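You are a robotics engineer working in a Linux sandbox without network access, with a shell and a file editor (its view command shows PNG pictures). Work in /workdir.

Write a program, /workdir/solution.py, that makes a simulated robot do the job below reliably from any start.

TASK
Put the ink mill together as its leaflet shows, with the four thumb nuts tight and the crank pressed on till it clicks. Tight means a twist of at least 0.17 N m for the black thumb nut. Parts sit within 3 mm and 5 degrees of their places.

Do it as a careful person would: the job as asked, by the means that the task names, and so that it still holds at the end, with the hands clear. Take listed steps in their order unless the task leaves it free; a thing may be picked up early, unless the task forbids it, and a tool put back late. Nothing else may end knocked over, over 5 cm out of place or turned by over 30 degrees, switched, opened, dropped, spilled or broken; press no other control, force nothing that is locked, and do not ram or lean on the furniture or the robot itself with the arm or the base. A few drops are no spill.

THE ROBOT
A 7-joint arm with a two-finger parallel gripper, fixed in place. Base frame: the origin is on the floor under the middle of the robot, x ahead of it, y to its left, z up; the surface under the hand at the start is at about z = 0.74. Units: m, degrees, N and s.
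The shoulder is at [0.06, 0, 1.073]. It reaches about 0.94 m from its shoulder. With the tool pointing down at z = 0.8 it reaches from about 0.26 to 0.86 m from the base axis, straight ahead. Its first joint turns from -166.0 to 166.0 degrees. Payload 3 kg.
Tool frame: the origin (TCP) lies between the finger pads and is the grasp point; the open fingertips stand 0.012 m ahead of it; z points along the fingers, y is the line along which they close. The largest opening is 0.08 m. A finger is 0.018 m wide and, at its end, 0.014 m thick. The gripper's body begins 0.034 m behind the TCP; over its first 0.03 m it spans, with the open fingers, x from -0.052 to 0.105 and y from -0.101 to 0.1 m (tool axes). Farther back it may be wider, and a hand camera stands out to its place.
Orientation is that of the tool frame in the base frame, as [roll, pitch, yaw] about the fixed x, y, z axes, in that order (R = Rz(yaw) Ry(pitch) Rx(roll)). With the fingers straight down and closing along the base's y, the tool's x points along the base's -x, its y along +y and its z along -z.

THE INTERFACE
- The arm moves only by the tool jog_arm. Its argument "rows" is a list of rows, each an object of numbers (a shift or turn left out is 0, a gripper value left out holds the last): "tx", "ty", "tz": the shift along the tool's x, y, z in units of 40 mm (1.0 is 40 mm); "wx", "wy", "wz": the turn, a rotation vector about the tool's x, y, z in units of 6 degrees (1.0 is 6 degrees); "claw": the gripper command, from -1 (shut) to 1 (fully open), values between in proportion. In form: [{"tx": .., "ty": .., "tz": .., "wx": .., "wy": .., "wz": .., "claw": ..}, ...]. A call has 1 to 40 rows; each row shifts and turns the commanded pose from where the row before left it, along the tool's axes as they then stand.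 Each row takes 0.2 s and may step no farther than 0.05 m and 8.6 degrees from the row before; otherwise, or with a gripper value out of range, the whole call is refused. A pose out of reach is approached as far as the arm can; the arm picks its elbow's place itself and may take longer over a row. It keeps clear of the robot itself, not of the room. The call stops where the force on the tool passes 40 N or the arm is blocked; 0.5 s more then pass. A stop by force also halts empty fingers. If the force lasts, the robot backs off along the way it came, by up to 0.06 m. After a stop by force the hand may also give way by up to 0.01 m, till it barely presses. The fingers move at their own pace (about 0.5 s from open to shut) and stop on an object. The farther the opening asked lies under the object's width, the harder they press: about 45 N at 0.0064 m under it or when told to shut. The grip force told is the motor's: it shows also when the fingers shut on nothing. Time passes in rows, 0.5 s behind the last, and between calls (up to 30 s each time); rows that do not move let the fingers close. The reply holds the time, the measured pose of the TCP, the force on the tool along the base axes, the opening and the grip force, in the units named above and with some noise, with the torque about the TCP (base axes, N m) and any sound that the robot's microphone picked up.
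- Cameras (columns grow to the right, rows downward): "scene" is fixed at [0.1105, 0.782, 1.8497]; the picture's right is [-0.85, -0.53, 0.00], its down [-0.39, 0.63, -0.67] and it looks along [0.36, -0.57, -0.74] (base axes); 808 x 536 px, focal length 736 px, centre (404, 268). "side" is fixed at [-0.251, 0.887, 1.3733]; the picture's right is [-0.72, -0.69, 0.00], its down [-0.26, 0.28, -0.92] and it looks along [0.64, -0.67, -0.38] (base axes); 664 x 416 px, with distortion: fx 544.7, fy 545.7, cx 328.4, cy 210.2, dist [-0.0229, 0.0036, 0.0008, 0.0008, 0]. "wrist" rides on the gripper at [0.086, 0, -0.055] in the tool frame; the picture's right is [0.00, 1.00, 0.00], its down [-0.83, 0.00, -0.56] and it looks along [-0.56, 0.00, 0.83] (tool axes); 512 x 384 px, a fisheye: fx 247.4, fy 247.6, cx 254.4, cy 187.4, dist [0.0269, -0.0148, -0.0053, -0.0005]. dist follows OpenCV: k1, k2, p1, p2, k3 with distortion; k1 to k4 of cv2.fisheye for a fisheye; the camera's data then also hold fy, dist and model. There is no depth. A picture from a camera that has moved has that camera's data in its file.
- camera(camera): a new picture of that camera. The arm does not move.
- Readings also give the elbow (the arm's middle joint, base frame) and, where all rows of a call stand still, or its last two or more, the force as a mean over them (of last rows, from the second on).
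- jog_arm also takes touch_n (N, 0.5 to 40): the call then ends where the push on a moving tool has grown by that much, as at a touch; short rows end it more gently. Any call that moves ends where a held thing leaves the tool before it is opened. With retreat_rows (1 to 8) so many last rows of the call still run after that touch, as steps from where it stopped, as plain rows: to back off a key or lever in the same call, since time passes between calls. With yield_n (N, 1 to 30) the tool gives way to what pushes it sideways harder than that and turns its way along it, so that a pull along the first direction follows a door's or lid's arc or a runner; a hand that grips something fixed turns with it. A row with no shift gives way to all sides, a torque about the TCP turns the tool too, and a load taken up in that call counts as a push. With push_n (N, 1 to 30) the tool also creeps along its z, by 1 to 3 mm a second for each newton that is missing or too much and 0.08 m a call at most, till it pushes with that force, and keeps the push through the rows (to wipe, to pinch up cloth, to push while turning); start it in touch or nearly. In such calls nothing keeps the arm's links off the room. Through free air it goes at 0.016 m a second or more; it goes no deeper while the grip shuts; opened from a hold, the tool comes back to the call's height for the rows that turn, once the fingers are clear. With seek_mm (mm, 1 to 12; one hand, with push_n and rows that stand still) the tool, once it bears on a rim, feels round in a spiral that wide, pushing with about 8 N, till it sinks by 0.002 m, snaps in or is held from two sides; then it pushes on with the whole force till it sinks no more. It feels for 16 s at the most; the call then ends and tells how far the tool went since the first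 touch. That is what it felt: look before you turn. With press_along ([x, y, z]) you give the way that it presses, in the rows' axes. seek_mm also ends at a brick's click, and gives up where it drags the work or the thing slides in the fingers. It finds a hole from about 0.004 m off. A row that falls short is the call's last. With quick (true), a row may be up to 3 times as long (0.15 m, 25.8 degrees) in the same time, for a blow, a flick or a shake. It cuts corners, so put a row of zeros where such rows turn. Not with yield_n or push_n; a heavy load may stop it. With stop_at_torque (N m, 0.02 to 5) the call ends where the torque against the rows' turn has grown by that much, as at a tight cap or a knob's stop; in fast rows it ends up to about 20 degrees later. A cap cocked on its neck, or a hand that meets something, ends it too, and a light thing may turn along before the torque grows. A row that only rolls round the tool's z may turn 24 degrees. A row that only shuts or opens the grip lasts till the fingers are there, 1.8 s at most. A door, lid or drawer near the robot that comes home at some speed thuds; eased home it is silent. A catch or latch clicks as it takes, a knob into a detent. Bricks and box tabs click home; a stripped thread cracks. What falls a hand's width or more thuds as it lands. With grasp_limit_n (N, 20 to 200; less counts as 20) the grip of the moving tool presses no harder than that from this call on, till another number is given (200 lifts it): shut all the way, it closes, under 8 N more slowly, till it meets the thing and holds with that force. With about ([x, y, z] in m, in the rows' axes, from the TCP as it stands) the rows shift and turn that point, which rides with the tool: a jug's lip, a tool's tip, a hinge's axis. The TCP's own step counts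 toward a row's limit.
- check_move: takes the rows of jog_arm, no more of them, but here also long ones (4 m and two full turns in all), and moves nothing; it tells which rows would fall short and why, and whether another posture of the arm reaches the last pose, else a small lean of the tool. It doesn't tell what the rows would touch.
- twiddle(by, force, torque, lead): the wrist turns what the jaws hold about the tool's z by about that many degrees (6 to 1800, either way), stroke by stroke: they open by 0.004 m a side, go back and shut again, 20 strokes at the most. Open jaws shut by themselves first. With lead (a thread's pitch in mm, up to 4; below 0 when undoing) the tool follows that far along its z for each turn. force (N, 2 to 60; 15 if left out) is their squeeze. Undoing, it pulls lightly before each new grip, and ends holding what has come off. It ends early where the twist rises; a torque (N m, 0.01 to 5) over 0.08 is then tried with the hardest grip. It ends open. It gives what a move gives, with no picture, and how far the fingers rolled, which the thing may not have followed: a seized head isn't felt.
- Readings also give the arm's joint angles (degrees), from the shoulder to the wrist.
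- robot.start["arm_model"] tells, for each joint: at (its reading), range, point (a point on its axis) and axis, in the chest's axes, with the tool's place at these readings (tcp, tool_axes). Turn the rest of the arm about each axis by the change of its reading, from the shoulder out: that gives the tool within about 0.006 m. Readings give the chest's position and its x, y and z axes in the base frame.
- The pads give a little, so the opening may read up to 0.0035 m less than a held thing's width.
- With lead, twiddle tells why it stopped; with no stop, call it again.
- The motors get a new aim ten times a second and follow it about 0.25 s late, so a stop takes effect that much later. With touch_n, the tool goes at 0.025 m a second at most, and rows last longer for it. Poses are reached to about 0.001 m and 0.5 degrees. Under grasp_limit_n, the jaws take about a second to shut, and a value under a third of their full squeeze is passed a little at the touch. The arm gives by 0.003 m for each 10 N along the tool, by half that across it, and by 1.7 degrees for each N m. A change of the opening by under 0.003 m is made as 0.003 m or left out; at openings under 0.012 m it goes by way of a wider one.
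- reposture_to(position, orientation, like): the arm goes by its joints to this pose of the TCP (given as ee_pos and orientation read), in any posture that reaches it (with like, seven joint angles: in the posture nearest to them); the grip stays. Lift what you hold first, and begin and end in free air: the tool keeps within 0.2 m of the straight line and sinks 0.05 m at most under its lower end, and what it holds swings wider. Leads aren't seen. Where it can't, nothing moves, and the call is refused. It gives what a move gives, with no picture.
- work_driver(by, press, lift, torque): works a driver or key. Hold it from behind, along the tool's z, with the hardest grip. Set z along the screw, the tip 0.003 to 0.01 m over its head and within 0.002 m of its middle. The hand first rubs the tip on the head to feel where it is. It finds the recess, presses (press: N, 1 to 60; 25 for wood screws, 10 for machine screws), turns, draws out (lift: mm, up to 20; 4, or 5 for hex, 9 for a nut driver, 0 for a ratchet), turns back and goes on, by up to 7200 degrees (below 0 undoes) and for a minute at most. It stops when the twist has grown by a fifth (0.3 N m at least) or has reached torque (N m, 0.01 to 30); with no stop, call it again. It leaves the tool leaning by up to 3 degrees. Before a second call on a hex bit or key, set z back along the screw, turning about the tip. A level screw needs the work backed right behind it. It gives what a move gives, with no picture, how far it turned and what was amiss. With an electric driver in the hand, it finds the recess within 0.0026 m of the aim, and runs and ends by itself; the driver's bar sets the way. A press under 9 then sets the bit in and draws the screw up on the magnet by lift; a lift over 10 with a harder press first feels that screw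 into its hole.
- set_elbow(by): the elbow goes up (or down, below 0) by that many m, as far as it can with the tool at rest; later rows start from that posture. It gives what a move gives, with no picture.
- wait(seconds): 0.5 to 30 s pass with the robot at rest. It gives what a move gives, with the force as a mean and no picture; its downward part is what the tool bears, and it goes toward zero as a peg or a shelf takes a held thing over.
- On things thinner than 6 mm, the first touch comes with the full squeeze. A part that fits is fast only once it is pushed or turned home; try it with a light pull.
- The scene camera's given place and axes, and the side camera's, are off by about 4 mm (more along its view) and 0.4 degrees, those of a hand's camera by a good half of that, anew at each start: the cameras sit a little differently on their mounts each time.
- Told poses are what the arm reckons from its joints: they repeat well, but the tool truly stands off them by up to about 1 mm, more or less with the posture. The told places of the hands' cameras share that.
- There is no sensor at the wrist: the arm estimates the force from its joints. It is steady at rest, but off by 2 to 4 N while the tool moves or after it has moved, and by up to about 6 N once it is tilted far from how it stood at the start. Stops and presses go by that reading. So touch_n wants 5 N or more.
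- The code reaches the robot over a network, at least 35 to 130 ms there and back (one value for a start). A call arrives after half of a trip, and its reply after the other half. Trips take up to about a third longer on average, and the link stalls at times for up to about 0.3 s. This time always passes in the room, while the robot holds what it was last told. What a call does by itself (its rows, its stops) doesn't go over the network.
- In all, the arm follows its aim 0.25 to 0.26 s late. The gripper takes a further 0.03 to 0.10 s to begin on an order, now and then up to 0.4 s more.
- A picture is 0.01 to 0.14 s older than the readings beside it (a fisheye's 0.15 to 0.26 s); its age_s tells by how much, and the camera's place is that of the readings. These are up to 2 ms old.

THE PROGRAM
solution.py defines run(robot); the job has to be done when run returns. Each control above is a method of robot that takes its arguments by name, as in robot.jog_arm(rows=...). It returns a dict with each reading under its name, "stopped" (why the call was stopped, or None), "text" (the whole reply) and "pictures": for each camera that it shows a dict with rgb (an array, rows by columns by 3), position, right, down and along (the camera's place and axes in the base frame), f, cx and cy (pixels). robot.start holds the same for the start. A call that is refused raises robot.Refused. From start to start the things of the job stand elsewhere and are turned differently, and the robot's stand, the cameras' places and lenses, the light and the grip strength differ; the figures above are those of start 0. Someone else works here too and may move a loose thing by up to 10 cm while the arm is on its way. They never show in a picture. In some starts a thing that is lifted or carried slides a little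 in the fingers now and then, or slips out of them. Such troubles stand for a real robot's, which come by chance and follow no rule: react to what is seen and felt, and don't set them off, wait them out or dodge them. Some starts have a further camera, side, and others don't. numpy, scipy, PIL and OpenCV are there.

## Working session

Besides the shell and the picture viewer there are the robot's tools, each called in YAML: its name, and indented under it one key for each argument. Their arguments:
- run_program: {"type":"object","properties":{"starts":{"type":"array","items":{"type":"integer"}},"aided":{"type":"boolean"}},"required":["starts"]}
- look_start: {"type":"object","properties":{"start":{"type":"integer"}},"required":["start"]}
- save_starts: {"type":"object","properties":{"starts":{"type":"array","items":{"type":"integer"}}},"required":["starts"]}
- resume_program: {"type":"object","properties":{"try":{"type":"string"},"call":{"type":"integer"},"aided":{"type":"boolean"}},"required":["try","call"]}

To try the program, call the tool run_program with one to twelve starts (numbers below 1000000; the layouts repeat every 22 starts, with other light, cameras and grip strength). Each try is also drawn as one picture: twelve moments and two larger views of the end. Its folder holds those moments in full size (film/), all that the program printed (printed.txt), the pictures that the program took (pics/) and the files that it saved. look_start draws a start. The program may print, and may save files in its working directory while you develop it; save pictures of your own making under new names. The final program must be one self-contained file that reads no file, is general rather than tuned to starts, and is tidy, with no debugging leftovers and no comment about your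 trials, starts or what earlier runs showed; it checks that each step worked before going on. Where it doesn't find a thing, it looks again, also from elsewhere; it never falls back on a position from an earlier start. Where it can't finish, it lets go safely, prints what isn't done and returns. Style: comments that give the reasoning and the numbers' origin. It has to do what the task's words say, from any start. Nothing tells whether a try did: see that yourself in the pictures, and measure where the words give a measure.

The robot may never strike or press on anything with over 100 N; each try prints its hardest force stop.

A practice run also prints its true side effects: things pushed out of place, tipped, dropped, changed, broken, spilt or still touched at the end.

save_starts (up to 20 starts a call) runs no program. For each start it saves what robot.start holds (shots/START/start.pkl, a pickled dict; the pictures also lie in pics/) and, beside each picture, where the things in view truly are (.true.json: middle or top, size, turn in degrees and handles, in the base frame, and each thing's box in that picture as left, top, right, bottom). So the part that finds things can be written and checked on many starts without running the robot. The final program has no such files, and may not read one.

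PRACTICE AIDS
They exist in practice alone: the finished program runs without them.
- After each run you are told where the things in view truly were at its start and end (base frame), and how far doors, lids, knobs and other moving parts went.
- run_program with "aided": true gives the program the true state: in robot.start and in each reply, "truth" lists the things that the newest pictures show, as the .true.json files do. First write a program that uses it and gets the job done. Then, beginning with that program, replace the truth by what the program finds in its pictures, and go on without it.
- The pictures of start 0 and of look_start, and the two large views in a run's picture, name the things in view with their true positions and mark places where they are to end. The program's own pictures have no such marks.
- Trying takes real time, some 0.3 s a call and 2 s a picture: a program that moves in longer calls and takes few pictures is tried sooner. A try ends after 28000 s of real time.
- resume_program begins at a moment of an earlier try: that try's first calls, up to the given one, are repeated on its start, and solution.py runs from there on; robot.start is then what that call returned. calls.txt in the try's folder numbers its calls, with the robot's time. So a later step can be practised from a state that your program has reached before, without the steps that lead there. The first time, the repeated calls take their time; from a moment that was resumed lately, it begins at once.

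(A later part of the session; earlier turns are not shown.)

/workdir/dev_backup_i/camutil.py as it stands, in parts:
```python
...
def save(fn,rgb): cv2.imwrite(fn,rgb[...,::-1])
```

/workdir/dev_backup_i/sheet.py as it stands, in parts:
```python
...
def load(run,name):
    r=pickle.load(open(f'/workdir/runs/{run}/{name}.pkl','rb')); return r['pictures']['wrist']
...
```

run_program:
  starts: [161,162,163,164,165,166,167,168,169,170,171,172]

```text
start 161: the program ran to its end; ended at 1356 s after 770 calls; force stops 0; side effects: none; picture: runs/044_start161/film.png
truly, at the start (base frame, m): blue catch dish middle [0.822, -0.019, 0.748], turned -61.0 degrees; brass bearing block middle [0.825, 0.375, 0.751], turned 106.0 degrees; brass bearing block middle [0.515, 0.468, 0.751], turned -44.0 degrees; brass bearing block middle [0.355, 0.491, 0.751], turned -106.0 degrees; brass bearing block middle [0.342, 0.596, 0.751], turned 48.0 degrees; brass bearing block middle [0.754, 0.455, 0.751], turned -43.0 degrees; brass bearing block middle [0.344, 0.422, 0.751], turned 138.0 degrees; white roller middle [0.773, 0.174, 0.764], turned -135.0 degrees; white roller middle [0.861, 0.261, 0.764], turned -135.0 degrees; grey drive roller middle [0.821, 0.21, 0.764], turned 44.0 degrees; cap bar middle [0.48, 0.409, 0.751], turned -155.0 degrees; cap bar middle [0.652, 0.515, 0.751], turned -100.0 degrees; copper hopper middle [0.518, 0.613, 0.758], turned -44.0 degrees; red gear guard middle [0.927, 0.096, 0.777], turned -70.0 degrees; black thumb nut middle [0.193, 0.525, 0.748], turned -3.0 degrees; black thumb nut middle [0.48, 0.551, 0.748], turned 144.0 degrees
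truly, at the end (base frame, m): blue catch dish middle [0.636, 0.325, 0.76], turned -45.0 degrees; brass bearing block middle [0.598, 0.364, 0.797], turned -45.0 degrees; brass bearing block middle [0.727, 0.34, 0.797], turned -44.0 degrees; brass bearing block middle [0.675, 0.287, 0.797], turned -44.0 degrees; brass bearing block middle [0.65, 0.416, 0.797], turned -45.0 degrees; brass bearing block middle [0.624, 0.39, 0.797], turned -45.0 degrees; brass bearing block middle [0.701, 0.313, 0.797], turned -45.0 degrees; white roller middle [0.683, 0.383, 0.802], turned -135.0 degrees; white roller middle [0.63, 0.331, 0.802], turned -135.0 degrees; grey drive roller middle [0.662, 0.352, 0.802], turned -135.0 degrees; cap bar middle [0.702, 0.314, 0.819], turned -45.0 degrees; cap bar middle [0.624, 0.389, 0.819], turned 135.0 degrees; copper hopper middle [0.675, 0.365, 0.839], turned -45.0 degrees; red gear guard middle [0.607, 0.406, 0.79], turned -45.0 degrees; black thumb nut middle [0.671, 0.436, 0.829], turned 121.0 degrees; black thumb nut middle [0.747, 0.36, 0.829], turned 56.0 degrees

start 162: the program ran to its end; ended at 1314 s after 853 calls; force stops 0; side effects: none; picture: runs/044_start162/film.png
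truly, at the start (base frame, m): blue catch dish middle [0.461, -0.481, 0.748], turned 0.0 degrees; brass bearing block middle [0.532, -0.285, 0.751], turned -18.0 degrees; brass bearing block middle [0.671, 0.161, 0.751], turned 152.0 degrees; brass bearing block middle [0.483, -0.006, 0.751], turned 1.0 degrees; brass bearing block middle [0.798, -0.202, 0.751], turned 71.0 degrees; brass bearing block middle [0.69, 0.057, 0.751], turned 139.0 degrees; brass bearing block middle [0.43, 0.004, 0.751], turned -156.0 degrees; white roller middle [0.644, -0.446, 0.764], turned -150.0 degrees; white roller middle [0.752, -0.384, 0.764], turned -150.0 degrees; grey drive roller middle [0.7, -0.423, 0.764], turned 29.0 degrees; cap bar middle [0.563, -0.139, 0.751], turned -19.0 degrees; cap bar middle [0.727, -0.005, 0.751], turned 0.0 degrees; copper hopper middle [0.774, -0.039, 0.758], turned -90.0 degrees; red gear guard middle [0.704, -0.59, 0.777], turned -108.0 degrees; black thumb nut middle [0.409, -0.281, 0.748], turned -97.0 degrees; black thumb nut middle [0.573, 0.022, 0.748], turned -111.0 degrees
truly, at the end (base frame, m): blue catch dish middle [0.631, -0.22, 0.76], turned 89.0 degrees; brass bearing block middle [0.704, -0.166, 0.797], turned 90.0 degrees; brass bearing block middle [0.63, -0.274, 0.797], turned 89.0 degrees; brass bearing block middle [0.704, -0.274, 0.797], turned 90.0 degrees; brass bearing block middle [0.63, -0.166, 0.797], turned 90.0 degrees; brass bearing block middle [0.667, -0.166, 0.797], turned 90.0 degrees; brass bearing block middle [0.667, -0.274, 0.797], turned 90.0 degrees; white roller middle [0.63, -0.212, 0.802], turned -180.0 degrees; white roller middle [0.704, -0.211, 0.802], turned -180.0 degrees; grey drive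 roller middle [0.667, -0.219, 0.802], turned -180.0 degrees; cap bar middle [0.667, -0.166, 0.819], turned -89.0 degrees; cap bar middle [0.666, -0.275, 0.819], turned 90.0 degrees; copper hopper middle [0.686, -0.22, 0.839], turned -90.0 degrees; red gear guard middle [0.667, -0.142, 0.79], turned -90.0 degrees; black thumb nut middle [0.601, -0.166, 0.829], turned -14.0 degrees; black thumb nut middle [0.733, -0.166, 0.829], turned 40.0 degrees

start 163: the program ran to its end; ended at 1378 s after 789 calls; force stops 1, the hardest at 40 N; side effects: none; picture: runs/044_start163/film.png
truly, at the start (base frame, m): blue catch dish middle [0.476, -0.098, 0.748], turned -36.0 degrees; brass bearing block middle [0.544, 0.024, 0.751], turned -90.0 degrees; brass bearing block middle [0.591, 0.287, 0.751], turned 28.0 degrees; brass bearing block middle [0.707, 0.133, 0.751], turned -165.0 degrees; brass bearing block middle [0.515, 0.222, 0.751], turned -120.0 degrees; brass bearing block middle [0.721, 0.377, 0.751], turned 72.0 degrees; brass bearing block middle [0.796, 0.195, 0.751], turned 167.0 degrees; white roller middle [0.602, -0.227, 0.764], turned 168.0 degrees; white roller middle [0.723, -0.254, 0.764], turned 168.0 degrees; grey drive roller middle [0.658, -0.248, 0.764], turned -13.0 degrees; cap bar middle [0.343, 0.085, 0.751], turned -61.0 degrees; cap bar middle [0.639, 0.209, 0.751], turned -10.0 degrees; copper hopper middle [0.84, 0.307, 0.758], turned 102.0 degrees; red gear guard middle [0.744, -0.389, 0.777], turned -64.0 degrees; black thumb nut middle [0.519, 0.065, 0.748], turned 160.0 degrees; black thumb nut middle [0.495, 0.266, 0.748], turned -79.0 degrees
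truly, at the end (base frame, m): blue catch dish middle [0.63, -0.02, 0.76], turned 90.0 degrees; brass bearing block middle [0.704, 0.035, 0.797], turned 90.0 degrees; brass bearing block middle [0.704, -0.073, 0.797], turned -90.0 degrees; brass bearing block middle [0.667, -0.074, 0.797], turned -90.0 degrees; brass bearing block middle [0.63, 0.035, 0.797], turned 90.0 degrees; brass bearing block middle [0.63, -0.074, 0.797], turned -90.0 degrees; brass bearing block middle [0.667, 0.035, 0.797], turned -90.0 degrees; white roller middle [0.631, -0.013, 0.802], turned -180.0 degrees; white roller middle [0.705, -0.011, 0.802], turned -180.0 degrees; grey drive roller middle [0.667, -0.019, 0.802], turned 180.0 degrees; cap bar middle [0.668, 0.035, 0.819], turned -90.0 degrees; cap bar middle [0.667, -0.073, 0.819], turned -90.0 degrees; copper hopper middle [0.686, -0.019, 0.839], turned 90.0 degrees; red gear guard middle [0.667, 0.058, 0.789], turned -90.0 degrees; black thumb nut middle [0.601, 0.034, 0.829], turned 2.0 degrees; black thumb nut middle [0.733, -0.074, 0.829], turned 90.0 degrees

start 164: the program ran to its end; ended at 1313 s after 795 calls; force stops 0; side effects: none; picture: runs/044_start164/film.png
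truly, at the start (base frame, m): blue catch dish middle [0.381, 0.287, 0.748], turned -178.0 degrees; brass bearing block middle [0.517, 0.361, 0.751], turned 105.0 degrees; brass bearing block middle [0.31, 0.836, 0.751], turned -62.0 degrees; brass bearing block middle [0.264, 0.553, 0.751], turned -25.0 degrees; brass bearing block middle [0.32, 0.495, 0.751], turned 125.0 degrees; brass bearing block middle [0.292, 0.372, 0.751], turned -58.0 degrees; brass bearing block middle [0.162, 0.711, 0.751], turned -58.0 degrees; white roller middle [0.62, 0.391, 0.764], turned -124.0 degrees; white roller middle [0.691, 0.493, 0.764], turned -124.0 degrees; grey drive roller middle [0.66, 0.435, 0.764], turned 55.0 degrees; cap bar middle [0.294, 0.642, 0.751], turned -46.0 degrees; cap bar middle [0.12, 0.802, 0.751], turned 150.0 degrees; copper hopper middle [0.489, 0.697, 0.758], turned -44.0 degrees; red gear guard middle [0.83, 0.411, 0.777], turned -24.0 degrees; black thumb nut middle [0.18, 0.647, 0.748], turned 26.0 degrees; black thumb nut middle [0.348, 0.744, 0.748], turned -131.0 degrees
truly, at the end (base frame, m): blue catch dish middle [0.46, 0.502, 0.76], turned 134.0 degrees; brass bearing block middle [0.447, 0.566, 0.797], turned 135.0 degrees; brass bearing block middle [0.421, 0.54, 0.797], turned 135.0 degrees; brass bearing block middle [0.55, 0.516, 0.797], turned 135.0 degrees; brass bearing block middle [0.473, 0.593, 0.797], turned -45.0 degrees; brass bearing block middle [0.524, 0.49, 0.797], turned -45.0 degrees; brass bearing block middle [0.497, 0.464, 0.797], turned 135.0 degrees; white roller middle [0.506, 0.56, 0.802], turned -135.0 degrees; white roller middle [0.454, 0.508, 0.802], turned -135.0 degrees; grey drive roller middle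 [0.485, 0.529, 0.802], turned -135.0 degrees; cap bar middle [0.523, 0.489, 0.819], turned -45.0 degrees; cap bar middle [0.447, 0.566, 0.819], turned 135.0 degrees; copper hopper middle [0.499, 0.541, 0.839], turned -45.0 degrees; red gear guard middle [0.431, 0.584, 0.79], turned -45.0 degrees; black thumb nut middle [0.494, 0.613, 0.829], turned -147.0 degrees; black thumb nut middle [0.401, 0.52, 0.829], turned -16.0 degrees

start 165: the program ran to its end; ended at 1252 s after 756 calls; force stops 0; side effects: none; picture: runs/044_start165/film.png
truly, at the start (base frame, m): blue catch dish middle [0.481, -0.565, 0.748], turned -145.0 degrees; brass bearing block middle [0.578, -0.318, 0.751], turned 104.0 degrees; brass bearing block middle [0.586, 0.021, 0.751], turned 95.0 degrees; brass bearing block middle [0.639, 0.149, 0.751], turned 69.0 degrees; brass bearing block middle [0.709, 0.165, 0.751], turned 130.0 degrees; brass bearing block middle [0.804, -0.227, 0.751], turned 132.0 degrees; brass bearing block middle [0.482, -0.014, 0.751], turned 178.0 degrees; white roller middle [0.641, -0.432, 0.764], turned -178.0 degrees; white roller middle [0.765, -0.429, 0.764], turned -178.0 degrees; grey drive roller middle [0.701, -0.438, 0.764], turned 1.0 degrees; cap bar middle [0.409, 0.124, 0.751], turned 55.0 degrees; cap bar middle [0.835, 0.11, 0.751], turned 178.0 degrees; copper hopper middle [0.778, -0.089, 0.758], turned -72.0 degrees; red gear guard middle [0.749, -0.563, 0.777], turned -86.0 degrees; black thumb nut middle [0.651, -0.017, 0.748], turned 168.0 degrees; black thumb nut middle [0.704, 0.063, 0.748], turned -70.0 degrees
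truly, at the end (base frame, m): blue catch dish middle [0.63, -0.219, 0.76], turned -90.0 degrees; brass bearing block middle [0.667, -0.165, 0.797], turned 90.0 degrees; brass bearing block middle [0.704, -0.274, 0.797], turned -90.0 degrees; brass bearing block middle [0.667, -0.274, 0.797], turned 90.0 degrees; brass bearing block middle [0.704, -0.166, 0.797], turned 90.0 degrees; brass bearing block middle [0.63, -0.165, 0.797], turned 90.0 degrees; brass bearing block middle [0.63, -0.273, 0.797], turned 90.0 degrees; white roller middle [0.704, -0.212, 0.802], turned -180.0 degrees; white roller middle [0.63, -0.212, 0.802], turned 180.0 degrees; grey drive roller middle [0.668, -0.219, 0.802], turned 0.0 degrees; cap bar middle [0.667, -0.166, 0.819], turned -91.0 degrees; cap bar middle [0.667, -0.274, 0.819], turned -90.0 degrees; copper hopper middle [0.685, -0.22, 0.839], turned -90.0 degrees; red gear guard middle [0.667, -0.142, 0.79], turned -90.0 degrees; black thumb nut middle [0.733, -0.166, 0.829], turned -18.0 degrees; black thumb nut middle [0.601, -0.274, 0.829], turned -82.0 degrees

start 166: the program ran to its end; ended at 1514 s after 909 calls; force stops 0; side effects: none; picture: runs/044_start166/film.png
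truly, at the start (base frame, m): blue catch dish middle [0.851, -0.298, 0.748], turned -120.0 degrees; brass bearing block middle [0.638, -0.022, 0.751], turned -80.0 degrees; brass bearing block middle [0.428, 0.364, 0.751], turned 128.0 degrees; brass bearing block middle [0.466, 0.235, 0.751], turned -59.0 degrees; brass bearing block middle [0.829, -0.085, 0.751], turned -147.0 degrees; brass bearing block middle [0.586, 0.319, 0.751], turned -85.0 degrees; brass bearing block middle [0.651, 0.217, 0.751], turned 10.0 degrees; white roller middle [0.634, -0.128, 0.764], turned 172.0 degrees; white roller middle [0.756, -0.145, 0.764], turned 172.0 degrees; grey drive roller middle [0.691, -0.144, 0.764], turned -9.0 degrees; cap bar middle [0.494, 0.131, 0.751], turned -94.0 degrees; cap bar middle [0.642, 0.48, 0.751], turned -55.0 degrees; copper hopper middle [0.709, 0.284, 0.758], turned -86.0 degrees; red gear guard middle [0.618, -0.299, 0.777], turned -95.0 degrees; black thumb nut middle [0.408, 0.184, 0.748], turned 89.0 degrees; black thumb nut middle [0.736, 0.399, 0.748], turned 69.0 degrees
truly, at the end (base frame, m): blue catch dish middle [0.631, 0.081, 0.76], turned -90.0 degrees; brass bearing block middle [0.63, 0.134, 0.797], turned 90.0 degrees; brass bearing block middle [0.704, 0.134, 0.797], turned 90.0 degrees; brass bearing block middle [0.667, 0.026, 0.797], turned -90.0 degrees; brass bearing block middle [0.667, 0.134, 0.797], turned -90.0 degrees; brass bearing block middle [0.704, 0.026, 0.797], turned -90.0 degrees; brass bearing block middle [0.63, 0.026, 0.797], turned -90.0 degrees; white roller middle [0.63, 0.087, 0.802], turned 180.0 degrees; white roller middle [0.704, 0.089, 0.802], turned -180.0 degrees; grey drive roller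 middle [0.666, 0.081, 0.802], turned -180.0 degrees; cap bar middle [0.667, 0.025, 0.819], turned 90.0 degrees; cap bar middle [0.667, 0.134, 0.819], turned -90.0 degrees; copper hopper middle [0.685, 0.08, 0.839], turned -90.0 degrees; red gear guard middle [0.667, 0.158, 0.79], turned -90.0 degrees; black thumb nut middle [0.733, 0.134, 0.829], turned -95.0 degrees; black thumb nut middle [0.601, 0.026, 0.829], turned -14.0 degrees

start 167: the program ran to its end; ended at 1348 s after 784 calls; force stops 0; side effects: none; picture: runs/044_start167/film.png
truly, at the start (base frame, m): blue catch dish middle [0.546, -0.339, 0.748], turned 140.0 degrees; brass bearing block middle [0.506, -0.231, 0.751], turned -7.0 degrees; brass bearing block middle [0.705, 0.161, 0.751], turned 39.0 degrees; brass bearing block middle [0.589, 0.022, 0.751], turned -141.0 degrees; brass bearing block middle [0.575, 0.255, 0.751], turned -35.0 degrees; brass bearing block middle [0.416, 0.234, 0.751], turned -173.0 degrees; brass bearing block middle [0.793, -0.173, 0.751], turned 116.0 degrees; white roller middle [0.668, -0.333, 0.764], turned -167.0 degrees; white roller middle [0.789, -0.305, 0.764], turned -167.0 degrees; grey drive roller middle [0.727, -0.327, 0.764], turned 12.0 degrees; cap bar middle [0.661, 0.065, 0.751], turned -179.0 degrees; cap bar middle [0.457, 0.084, 0.751], turned -99.0 degrees; copper hopper middle [0.783, 0.094, 0.758], turned -86.0 degrees; red gear guard middle [0.797, -0.485, 0.777], turned -123.0 degrees; black thumb nut middle [0.799, -0.073, 0.748], turned -94.0 degrees; black thumb nut middle [0.473, -0.021, 0.748], turned 142.0 degrees
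truly, at the end (base frame, m): blue catch dish middle [0.63, -0.12, 0.76], turned 90.0 degrees; brass bearing block middle [0.667, -0.174, 0.797], turned -90.0 degrees; brass bearing block middle [0.704, -0.066, 0.797], turned 90.0 degrees; brass bearing block middle [0.704, -0.174, 0.797], turned -90.0 degrees; brass bearing block middle [0.667, -0.066, 0.797], turned -90.0 degrees; brass bearing block middle [0.63, -0.173, 0.797], turned 90.0 degrees; brass bearing block middle [0.63, -0.065, 0.797], turned 90.0 degrees; white roller middle [0.704, -0.112, 0.802], turned -180.0 degrees; white roller middle [0.63, -0.112, 0.802], turned 180.0 degrees; grey drive roller middle [0.667, -0.12, 0.802], turned -180.0 degrees; cap bar middle [0.667, -0.066, 0.819], turned -90.0 degrees; cap bar middle [0.667, -0.174, 0.819], turned -90.0 degrees; copper hopper middle [0.686, -0.12, 0.839], turned -90.0 degrees; red gear guard middle [0.667, -0.042, 0.789], turned -90.0 degrees; black thumb nut middle [0.601, -0.066, 0.829], turned 175.0 degrees; black thumb nut middle [0.733, -0.174, 0.829], turned -162.0 degrees

start 168: the program ran to its end; ended at 1361 s after 775 calls; force stops 0; side effects: none; picture: runs/044_start168/film.png
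truly, at the start (base frame, m): blue catch dish middle [0.472, 0.242, 0.748], turned 87.0 degrees; brass bearing block middle [0.393, 0.321, 0.751], turned 164.0 degrees; brass bearing block middle [0.283, 0.675, 0.751], turned 95.0 degrees; brass bearing block middle [0.234, 0.352, 0.751], turned -178.0 degrees; brass bearing block middle [0.258, 0.451, 0.751], turned -4.0 degrees; brass bearing block middle [0.462, 0.763, 0.751], turned 119.0 degrees; brass bearing block middle [0.491, 0.598, 0.751], turned 34.0 degrees; white roller middle [0.69, 0.314, 0.764], turned -145.0 degrees; white roller middle [0.793, 0.384, 0.764], turned -145.0 degrees; grey drive roller middle [0.743, 0.341, 0.764], turned 34.0 degrees; cap bar middle [0.393, 0.608, 0.751], turned 53.0 degrees; cap bar middle [0.418, 0.451, 0.751], turned 36.0 degrees; copper hopper middle [0.39, 0.793, 0.758], turned 58.0 degrees; red gear guard middle [0.762, 0.14, 0.777], turned -34.0 degrees; black thumb nut middle [0.454, 0.516, 0.748], turned -103.0 degrees; black thumb nut middle [0.247, 0.578, 0.748], turned -128.0 degrees
truly, at the end (base frame, m): blue catch dish middle [0.53, 0.431, 0.76], turned -46.0 degrees; brass bearing block middle [0.621, 0.446, 0.797], turned 135.0 degrees; brass bearing block middle [0.594, 0.419, 0.797], turned 135.0 degrees; brass bearing block middle [0.568, 0.393, 0.797], turned 135.0 degrees; brass bearing block middle [0.544, 0.522, 0.797], turned 135.0 degrees; brass bearing block middle [0.492, 0.469, 0.797], turned -45.0 degrees; brass bearing block middle [0.518, 0.496, 0.797], turned -45.0 degrees; white roller middle [0.577, 0.489, 0.802], turned -135.0 degrees; white roller middle [0.525, 0.436, 0.802], turned -135.0 degrees; grey drive roller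 middle [0.556, 0.457, 0.802], turned -135.0 degrees; cap bar middle [0.595, 0.42, 0.819], turned -45.0 degrees; cap bar middle [0.519, 0.496, 0.819], turned -46.0 degrees; copper hopper middle [0.57, 0.471, 0.839], turned -44.0 degrees; red gear guard middle [0.501, 0.512, 0.79], turned -45.0 degrees; black thumb nut middle [0.472, 0.449, 0.829], turned 86.0 degrees; black thumb nut middle [0.548, 0.373, 0.829], turned -4.0 degrees

start 169: the program ran to its end; ended at 1309 s after 773 calls; force stops 0; side effects: none; picture: runs/044_start169/film.png
truly, at the start (base frame, m): blue catch dish middle [0.583, 0.109, 0.748], turned 170.0 degrees; brass bearing block middle [0.595, 0.231, 0.751], turned 36.0 degrees; brass bearing block middle [0.492, 0.245, 0.751], turned 84.0 degrees; brass bearing block middle [0.288, 0.533, 0.751], turned 61.0 degrees; brass bearing block middle [0.572, 0.274, 0.751], turned -1.0 degrees; brass bearing block middle [0.435, 0.525, 0.751], turned 3.0 degrees; brass bearing block middle [0.719, 0.458, 0.751], turned 99.0 degrees; white roller middle [0.704, 0.265, 0.764], turned -125.0 degrees; white roller middle [0.776, 0.365, 0.764], turned -125.0 degrees; grey drive roller middle [0.745, 0.308, 0.764], turned 54.0 degrees; cap bar middle [0.383, 0.502, 0.751], turned 40.0 degrees; cap bar middle [0.469, 0.582, 0.751], turned 59.0 degrees; copper hopper middle [0.506, 0.701, 0.758], turned -48.0 degrees; red gear guard middle [0.927, 0.24, 0.777], turned -14.0 degrees; black thumb nut middle [0.283, 0.68, 0.748], turned -39.0 degrees; black thumb nut middle [0.22, 0.474, 0.748], turned -127.0 degrees
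truly, at the end (base frame, m): blue catch dish middle [0.566, 0.396, 0.76], turned -45.0 degrees; brass bearing block middle [0.58, 0.487, 0.797], turned 135.0 degrees; brass bearing block middle [0.63, 0.384, 0.797], turned 135.0 degrees; brass bearing block middle [0.604, 0.358, 0.797], turned -45.0 degrees; brass bearing block middle [0.554, 0.461, 0.797], turned -45.0 degrees; brass bearing block middle [0.656, 0.41, 0.797], turned -45.0 degrees; brass bearing block middle [0.528, 0.434, 0.797], turned 134.0 degrees; white roller middle [0.612, 0.455, 0.802], turned -135.0 degrees; white roller middle [0.561, 0.401, 0.802], turned -135.0 degrees; grey drive roller middle [0.591, 0.422, 0.802], turned -135.0 degrees; cap bar middle [0.554, 0.46, 0.819], turned -45.0 degrees; cap bar middle [0.63, 0.384, 0.819], turned 135.0 degrees; copper hopper middle [0.605, 0.435, 0.839], turned 135.0 degrees; red gear guard middle [0.537, 0.477, 0.79], turned -45.0 degrees; black thumb nut middle [0.677, 0.431, 0.829], turned 76.0 degrees; black thumb nut middle [0.583, 0.337, 0.829], turned 1.0 degrees

start 170: the program ran to its end; ended at 1265 s after 723 calls; force stops 0; side effects: none; picture: runs/044_start170/film.png
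truly, at the start (base frame, m): blue catch dish middle [0.047, -0.54, 0.748], turned 174.0 degrees; brass bearing block middle [0.404, -0.688, 0.751], turned -93.0 degrees; brass bearing block middle [0.391, -0.399, 0.751], turned -147.0 degrees; brass bearing block middle [0.701, -0.231, 0.751], turned 134.0 degrees; brass bearing block middle [0.38, -0.247, 0.751], turned -18.0 degrees; brass bearing block middle [0.586, -0.299, 0.751], turned 175.0 degrees; brass bearing block middle [0.556, -0.338, 0.751], turned 72.0 degrees; white roller middle [0.208, -0.665, 0.764], turned 141.0 degrees; white roller middle [0.303, -0.744, 0.764], turned 141.0 degrees; grey drive roller middle [0.248, -0.709, 0.764], turned -40.0 degrees; cap bar middle [0.272, -0.401, 0.751], turned -3.0 degrees; cap bar middle [0.565, -0.396, 0.751], turned -50.0 degrees; copper hopper middle [0.705, -0.463, 0.758], turned -101.0 degrees; red gear guard middle [0.147, -0.838, 0.777], turned -138.0 degrees; black thumb nut middle [0.436, -0.214, 0.748], turned 22.0 degrees; black thumb nut middle [0.483, -0.128, 0.748], turned 139.0 degrees
truly, at the end (base frame, m): blue catch dish middle [0.362, -0.53, 0.76], turned 45.0 degrees; brass bearing block middle [0.425, -0.518, 0.797], turned -135.0 degrees; brass bearing block middle [0.375, -0.621, 0.797], turned 45.0 degrees; brass bearing block middle [0.399, -0.492, 0.797], turned 45.0 degrees; brass bearing block middle [0.348, -0.595, 0.797], turned 45.0 degrees; brass bearing block middle [0.322, -0.568, 0.797], turned -135.0 degrees; brass bearing block middle [0.451, -0.544, 0.797], turned 45.0 degrees; white roller middle [0.419, -0.577, 0.802], turned -45.0 degrees; white roller middle [0.365, -0.525, 0.802], turned 135.0 degrees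; grey drive roller middle [0.387, -0.556, 0.802], turned 135.0 degrees; cap bar middle [0.348, -0.595, 0.819], turned 45.0 degrees; cap bar middle [0.425, -0.519, 0.819], turned 46.0 degrees; copper hopper middle [0.4, -0.57, 0.839], turned 45.0 degrees; red gear guard middle [0.442, -0.501, 0.79], turned -135.0 degrees; black thumb nut middle [0.395, -0.641, 0.829], turned -177.0 degrees; black thumb nut middle [0.472, -0.565, 0.829], turned -91.0 degrees

start 171: the program ran to its end; ended at 1251 s after 736 calls; force stops 1, the hardest at 40 N; side effects: none; picture: runs/044_start171/film.png
truly, at the start (base frame, m): blue catch dish middle [0.677, 0.093, 0.748], turned 120.0 degrees; brass bearing block middle [0.488, 0.422, 0.751], turned 105.0 degrees; brass bearing block middle [0.636, 0.178, 0.751], turned -30.0 degrees; brass bearing block middle [0.474, 0.705, 0.751], turned -17.0 degrees; brass bearing block middle [0.303, 0.411, 0.751], turned 38.0 degrees; brass bearing block middle [0.534, 0.233, 0.751], turned 148.0 degrees; brass bearing block middle [0.468, 0.496, 0.751], turned -157.0 degrees; white roller middle [0.754, 0.229, 0.764], turned -126.0 degrees; white roller middle [0.829, 0.328, 0.764], turned -126.0 degrees; grey drive roller middle [0.796, 0.272, 0.764], turned 53.0 degrees; cap bar middle [0.45, 0.771, 0.751], turned 114.0 degrees; cap bar middle [0.387, 0.563, 0.751], turned -32.0 degrees; copper hopper middle [0.568, 0.569, 0.758], turned 80.0 degrees; red gear guard middle [0.926, 0.191, 0.777], turned -21.0 degrees; black thumb nut middle [0.275, 0.615, 0.748], turned 110.0 degrees; black thumb nut middle [0.456, 0.641, 0.748], turned 47.0 degrees
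truly, at the end (base frame, m): blue catch dish middle [0.602, 0.361, 0.76], turned -45.0 degrees; brass bearing block middle [0.563, 0.399, 0.797], turned 135.0 degrees; brass bearing block middle [0.615, 0.452, 0.797], turned -45.0 degrees; brass bearing block middle [0.589, 0.425, 0.797], turned -45.0 degrees; brass bearing block middle [0.665, 0.349, 0.797], turned -45.0 degrees; brass bearing block middle [0.639, 0.322, 0.797], turned 135.0 degrees; brass bearing block middle [0.692, 0.375, 0.797], turned 135.0 degrees; white roller middle [0.648, 0.419, 0.802], turned -135.0 degrees; white roller middle [0.597, 0.366, 0.802], turned -135.0 degrees; grey drive roller middle [0.627, 0.387, 0.802], turned -135.0 degrees; cap bar middle [0.59, 0.425, 0.819], turned -45.0 degrees; cap bar middle [0.666, 0.349, 0.819], turned -45.0 degrees; copper hopper middle [0.641, 0.401, 0.839], turned -45.0 degrees; red gear guard middle [0.572, 0.442, 0.79], turned -45.0 degrees; black thumb nut middle [0.636, 0.472, 0.829], turned -29.0 degrees; black thumb nut middle [0.712, 0.395, 0.829], turned -151.0 degrees

start 172: the program ran to its end; ended at 1425 s after 866 calls; force stops 0; side effects: none; picture: runs/044_start172/film.png
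truly, at the start (base frame, m): blue catch dish middle [0.628, -0.673, 0.748], turned -45.0 degrees; brass bearing block middle [0.62, 0.053, 0.751], turned -46.0 degrees; brass bearing block middle [0.648, 0.106, 0.751], turned -48.0 degrees; brass bearing block middle [0.843, 0.124, 0.751], turned 110.0 degrees; brass bearing block middle [0.365, -0.098, 0.751], turned 67.0 degrees; brass bearing block middle [0.671, -0.002, 0.751], turned 168.0 degrees; brass bearing block middle [0.571, 0.176, 0.751], turned 23.0 degrees; white roller middle [0.601, -0.395, 0.764], turned 159.0 degrees; white roller middle [0.717, -0.44, 0.764], turned 159.0 degrees; grey drive roller middle [0.654, -0.424, 0.764], turned -22.0 degrees; cap bar middle [0.445, -0.306, 0.751], turned 126.0 degrees; cap bar middle [0.569, -0.018, 0.751], turned -176.0 degrees; copper hopper middle [0.741, -0.015, 0.758], turned -89.0 degrees; red gear guard middle [0.74, -0.549, 0.777], turned -96.0 degrees; black thumb nut middle [0.629, -0.072, 0.748], turned 149.0 degrees; black thumb nut middle [0.402, -0.027, 0.748], turned 35.0 degrees
truly, at the end (base frame, m): blue catch dish middle [0.63, -0.221, 0.76], turned 90.0 degrees; brass bearing block middle [0.667, -0.274, 0.797], turned -90.0 degrees; brass bearing block middle [0.63, -0.274, 0.797], turned -90.0 degrees; brass bearing block middle [0.63, -0.166, 0.797], turned 90.0 degrees; brass bearing block middle [0.704, -0.274, 0.797], turned 90.0 degrees; brass bearing block middle [0.704, -0.166, 0.797], turned 90.0 degrees; brass bearing block middle [0.667, -0.166, 0.797], turned 90.0 degrees; white roller middle [0.63, -0.213, 0.802], turned -180.0 degrees; white roller middle [0.704, -0.211, 0.802], turned -180.0 degrees; grey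 drive roller middle [0.667, -0.219, 0.802], turned -180.0 degrees; cap bar middle [0.667, -0.275, 0.819], turned -90.0 degrees; cap bar middle [0.666, -0.166, 0.819], turned -90.0 degrees; copper hopper middle [0.686, -0.22, 0.839], turned -90.0 degrees; red gear guard middle [0.667, -0.142, 0.79], turned -90.0 degrees; black thumb nut middle [0.733, -0.274, 0.829], turned -159.0 degrees; black thumb nut middle [0.733, -0.166, 0.829], turned -85.0 degrees
```

```bash
cd /workdir; ls runs/044_start161; wc -c runs/044*/printed.txt | head -13; python - <<'E'
from PIL import Image, ImageDraw
import glob,os
o=Image.new('RGB',(4*440,3*340))
for k,d in enumerate(sorted(glob.glob('/workdir/runs/044_*'))):
    fs=sorted(glob.glob(d+'/pics/*wrist.png'),key=lambda f:int(os.path.basename(f).split('_')[0]))
    im=Image.open(fs[-1]).convert('RGB').crop((36,44,476,384)); ImageDraw.Draw(im).text((5,5),d[-3:],fill='yellow')
    o.paste(im,(440*(k%4),340*(k//4)))
o.save('/workdir/pics/final_wrist.png')
E
head -5 runs/044_start161/calls.txt; cut -d' ' -f4- runs/044*/calls.txt | sort | uniq -c | sort -rn | head
```

```text
calls.txt
film
film.png
pics
printed.txt
solution.py
0 runs/044_start161/printed.txt
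0 runs/044_start162/printed.txt
0 runs/044_start163/printed.txt
0 runs/044_start164/printed.txt
0 runs/044_start165/printed.txt
0 runs/044_start166/printed.txt
0 runs/044_start167/printed.txt
0 runs/044_start168/printed.txt
0 runs/044_start169/printed.txt
0 runs/044_start170/printed.txt
0 runs/044_start171/printed.txt
0 runs/044_start172/printed.txt
0 total
1 7.4 s jog_arm
2 7.5 s camera
3 12.2 s jog_arm
4 12.3 s camera
5 13.6 s set_elbow
   8121 jog_arm
   1348 camera
     48 set_elbow
     12 wait
```

View /workdir/pics/final_wrist.png

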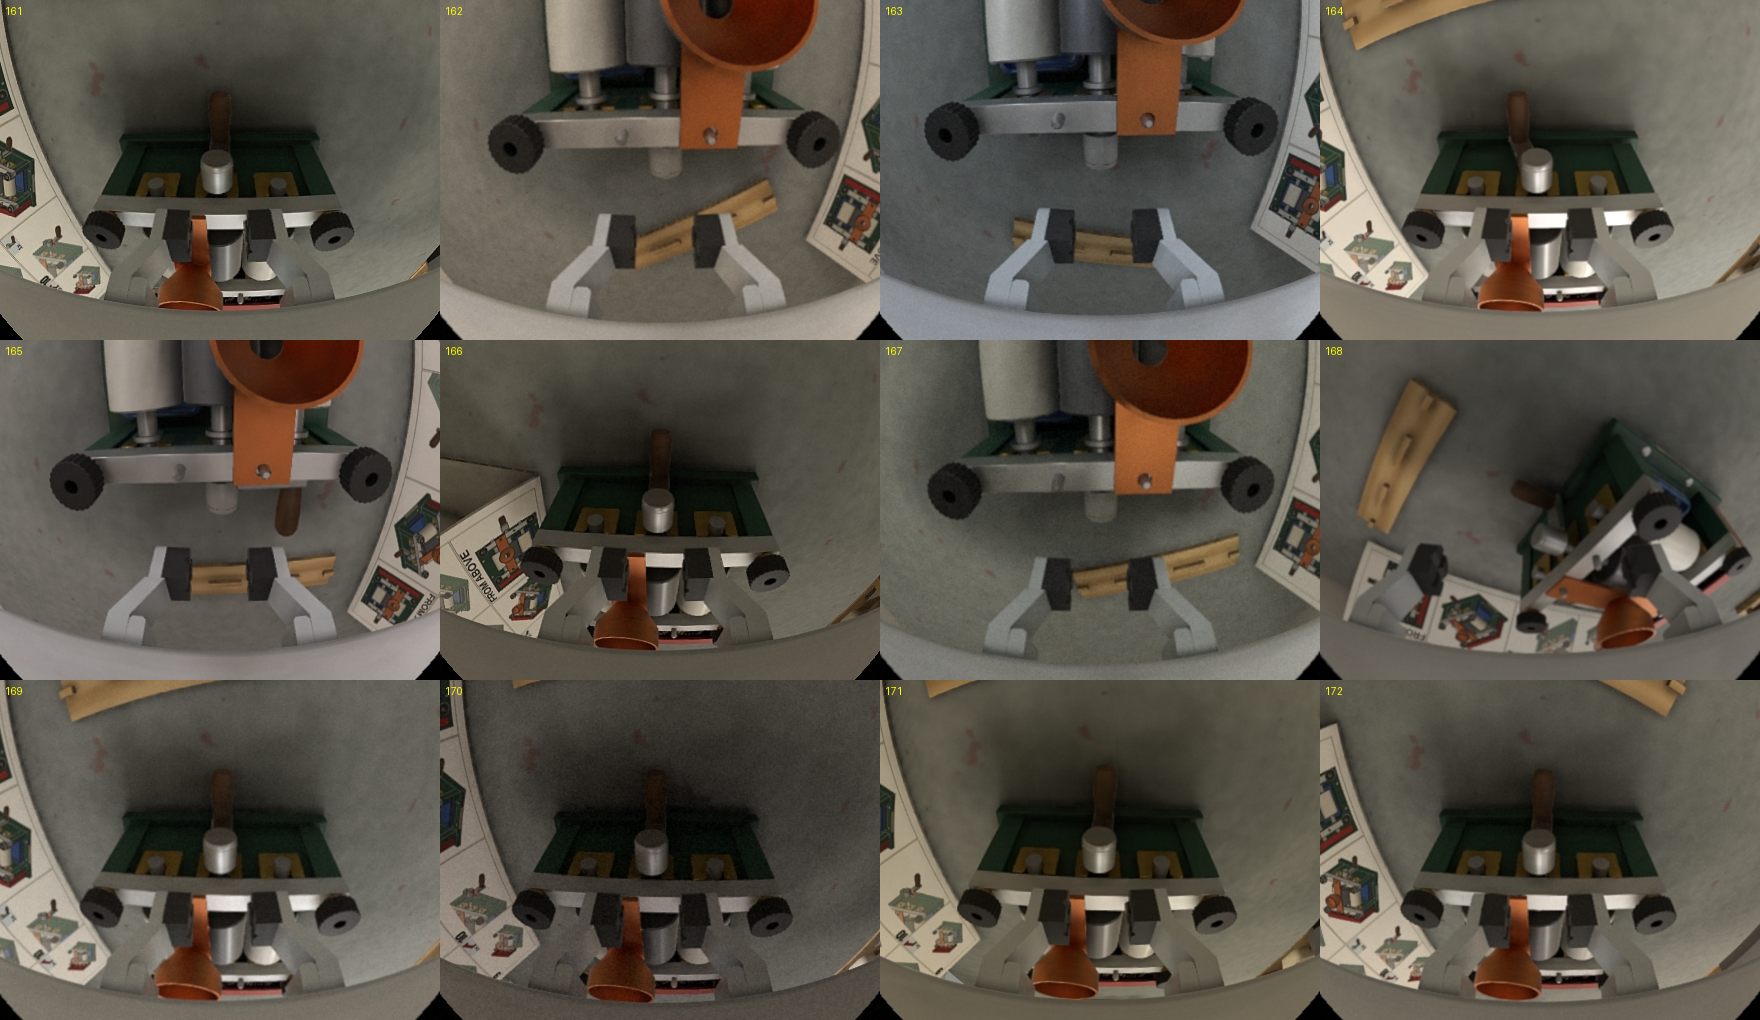

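```bash
cd /workdir; python - <<'E'
from PIL import Image, ImageDraw
import glob,os,json
num=lambda f:int(os.path.basename(f).split('_')[0])
events=[]
for d in sorted(glob.glob('/workdir/runs/044_*')):
    fs=sorted(glob.glob(d+'/pics/*wrist.png'),key=num)
    z=[json.load(open(f[:-4]+'.json'))['position'][2] for f in fs]
    top=[abs(v-1.005)<0.004 for v in z]
    groups=[]
    for i in range(1,len(fs)):
        if top[i] and not top[i-1]:
            n=1
            while i+n<len(fs) and top[i+n]: n+=1
            groups.append((i,n))
    print(d[-3:],[(num(fs[i-1]),num(fs[i]),n) for i,n in groups[1:]])
    events+=[(d[-3:],fs[i-1],fs[i],n) for i,n in groups[1:] if n<3 or num(fs[i])-num(fs[i-1])>3]
print(len(events))
W,H=300,225
o=Image.new('RGB',(6*W,H*((len(events)+2)//3)))
for k,(s,a,b,n) in enumerate(events):
    for j,f in enumerate((a,b)):
        im=Image.open(f).convert('RGB').resize((W,H)); ImageDraw.Draw(im).text((3,3),f'{s}/{num(f)}',fill='yellow')
        o.paste(im,(W*(2*(k%3)+j),H*(k//3)))
o.save('/workdir/pics/final_events.png'); print(o.size)
E
```

```text
161 [(120, 122, 4), (169, 172, 4), (763, 765, 4)]
162 [(863, 866, 4)]
163 [(32, 34, 1), (98, 100, 4), (140, 144, 4), (741, 745, 1), (749, 751, 4), (775, 777, 4), (816, 818, 4)]
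164 [(68, 70, 1), (148, 151, 4), (803, 805, 4)]
165 [(159, 162, 4), (726, 728, 4), (741, 743, 1), (747, 750, 4)]
166 [(85, 87, 1), (184, 188, 4), (298, 300, 4)]
167 [(65, 67, 1), (623, 625, 4), (777, 779, 4)]
168 [(115, 118, 1), (159, 162, 4), (176, 180, 1), (615, 617, 4), (754, 762, 4)]
169 [(765, 767, 4)]
170 [(125, 128, 4), (154, 157, 4)]
171 [(73, 75, 1), (97, 100, 4), (729, 731, 4)]
172 [(152, 155, 4), (180, 182, 4), (674, 677, 4), (881, 884, 4)]
12
(1800, 900)
```

View /workdir/pics/final_events.png

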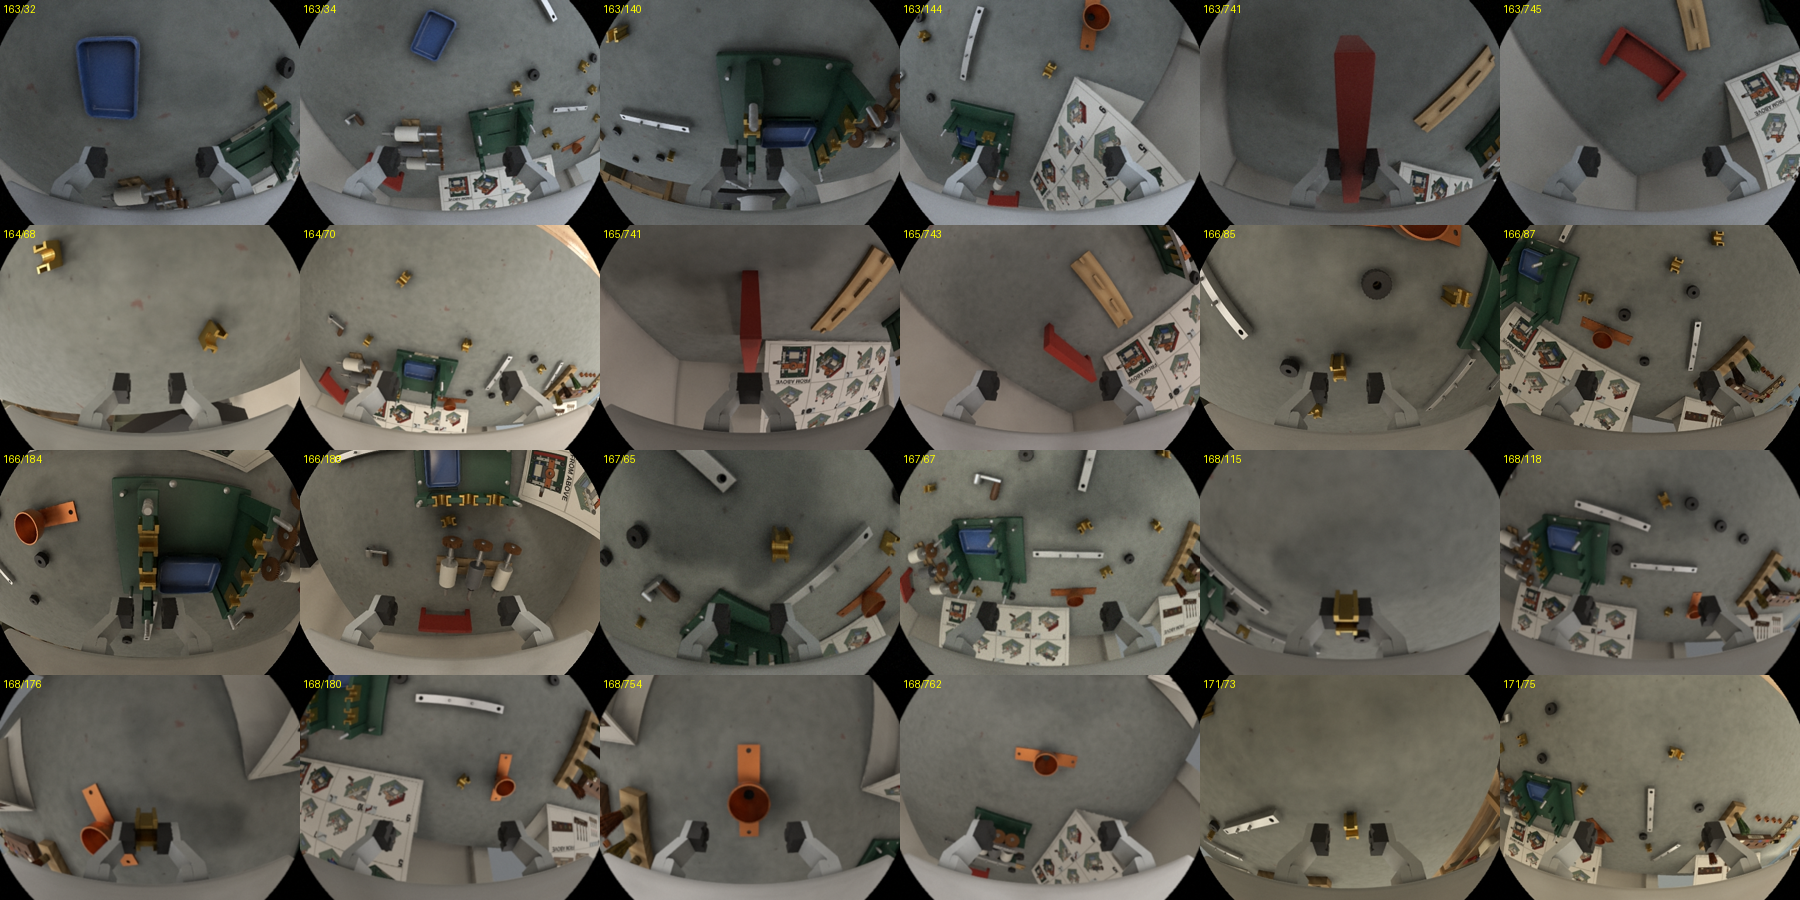

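```bash
cd /workdir; python - <<'E'
from PIL import Image, ImageDraw
import glob,os,json,numpy as np,sys
sys.path.insert(0,'/workdir')
import solution as S
mid={161:(.662,.352),162:(.667,-.22),163:(.667,-.02),164:(.485,.528),165:(.667,-.22),166:(.667,.08),167:(.667,-.12),168:(.556,.457),169:(.591,.422),170:(.387,-.556),171:(.627,.387),172:(.667,-.22)}
num=lambda f:int(os.path.basename(f).split('_')[0])
o=Image.new('RGB',(4*440,3*330))
for k,d in enumerate(sorted(glob.glob('/workdir/runs/044_*'))):
    s=int(d[-3:]); fs=sorted(glob.glob(d+'/pics/*wrist.png'),key=num)
    # the latest picture before the crank's that is taken near the guard's seat
    near=[f for f in fs[-22:-2] if np.hypot(*(np.array(json.load(open(f[:-4]+'.json'))['position'][:2])-mid[s]))<0.17 and json.load(open(f[:-4]+'.json'))['position'][2]>0.93]
    near=[f for f in near if json.load(open(f[:-4]+'.json'))['position'][2]<0.995] or near
    f=near[-1]
    im=Image.open(f).convert('RGB').resize((440,330)); ImageDraw.Draw(im).text((5,5),f'{s}/{num(f)}',fill='yellow')
    o.paste(im,(440*(k%4),330*(k//4)))
o.save('/workdir/pics/final_far.png')
E
rm -rf /workdir/__pycache__
```

```text
(no output)
```

View /workdir/pics/final_far.png

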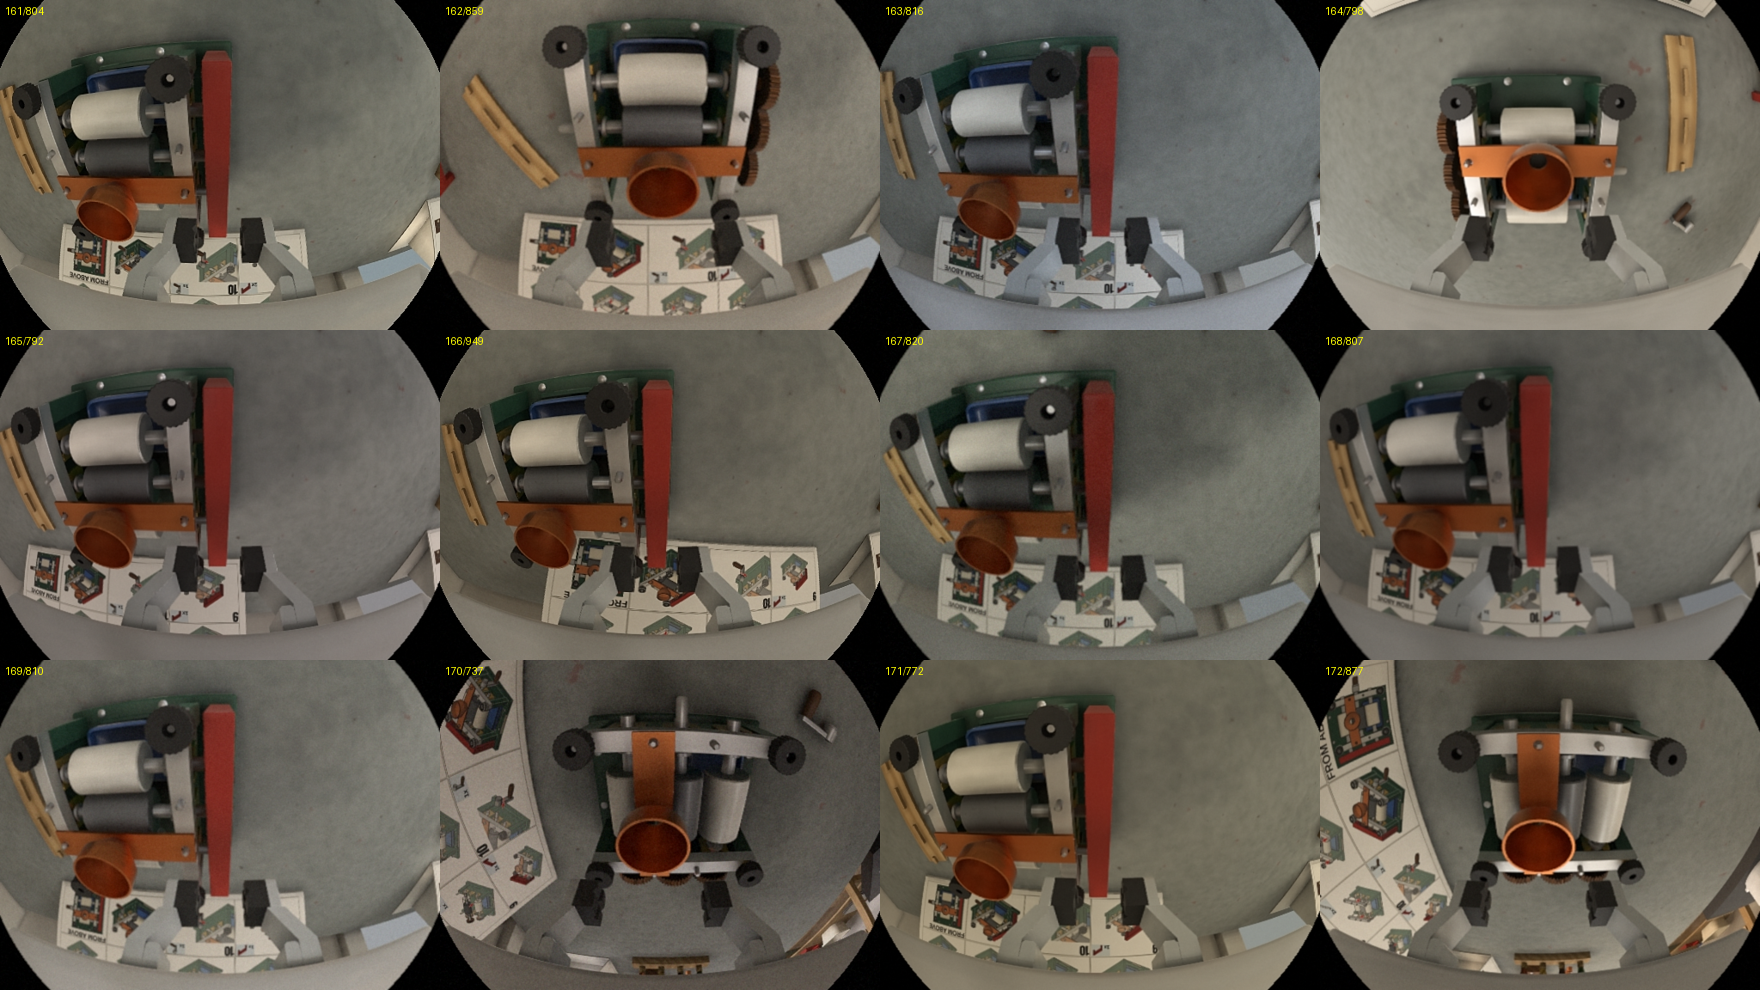

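```bash
cd /workdir; python - <<'E'
from PIL import Image, ImageDraw
import glob,numpy as np
o=Image.new('RGB',(4*420,420))
for k,s in enumerate((163,167,168,169)):
    f=sorted(glob.glob(f'/workdir/runs/044_start{s}/film/*.png'))[-1]
    im=Image.open(f).convert('RGB'); a=np.asarray(im).astype(int)
    red=(a[...,0]>1.9*a[...,1])&(a[...,0]>1.9*a[...,2])&(a[...,0]>90)&(abs(a[...,1]-a[...,2])<14)
    import cv2
    n,l,st,c=cv2.connectedComponentsWithStats(red.astype(np.uint8)); j=1+st[1:,4].argmax(); x,y=c[j]
    im=im.crop((int(x-55),int(y-70),int(x+65),int(y+50))).resize((420,420),Image.LANCZOS); ImageDraw.Draw(im).text((5,5),str(s),fill='yellow')
    o.paste(im,(420*k,0))
o.save('/workdir/pics/final_ends.png')
E
cmp solution.py runs/044_start161/solution.py && echo same
```

```text
same
```

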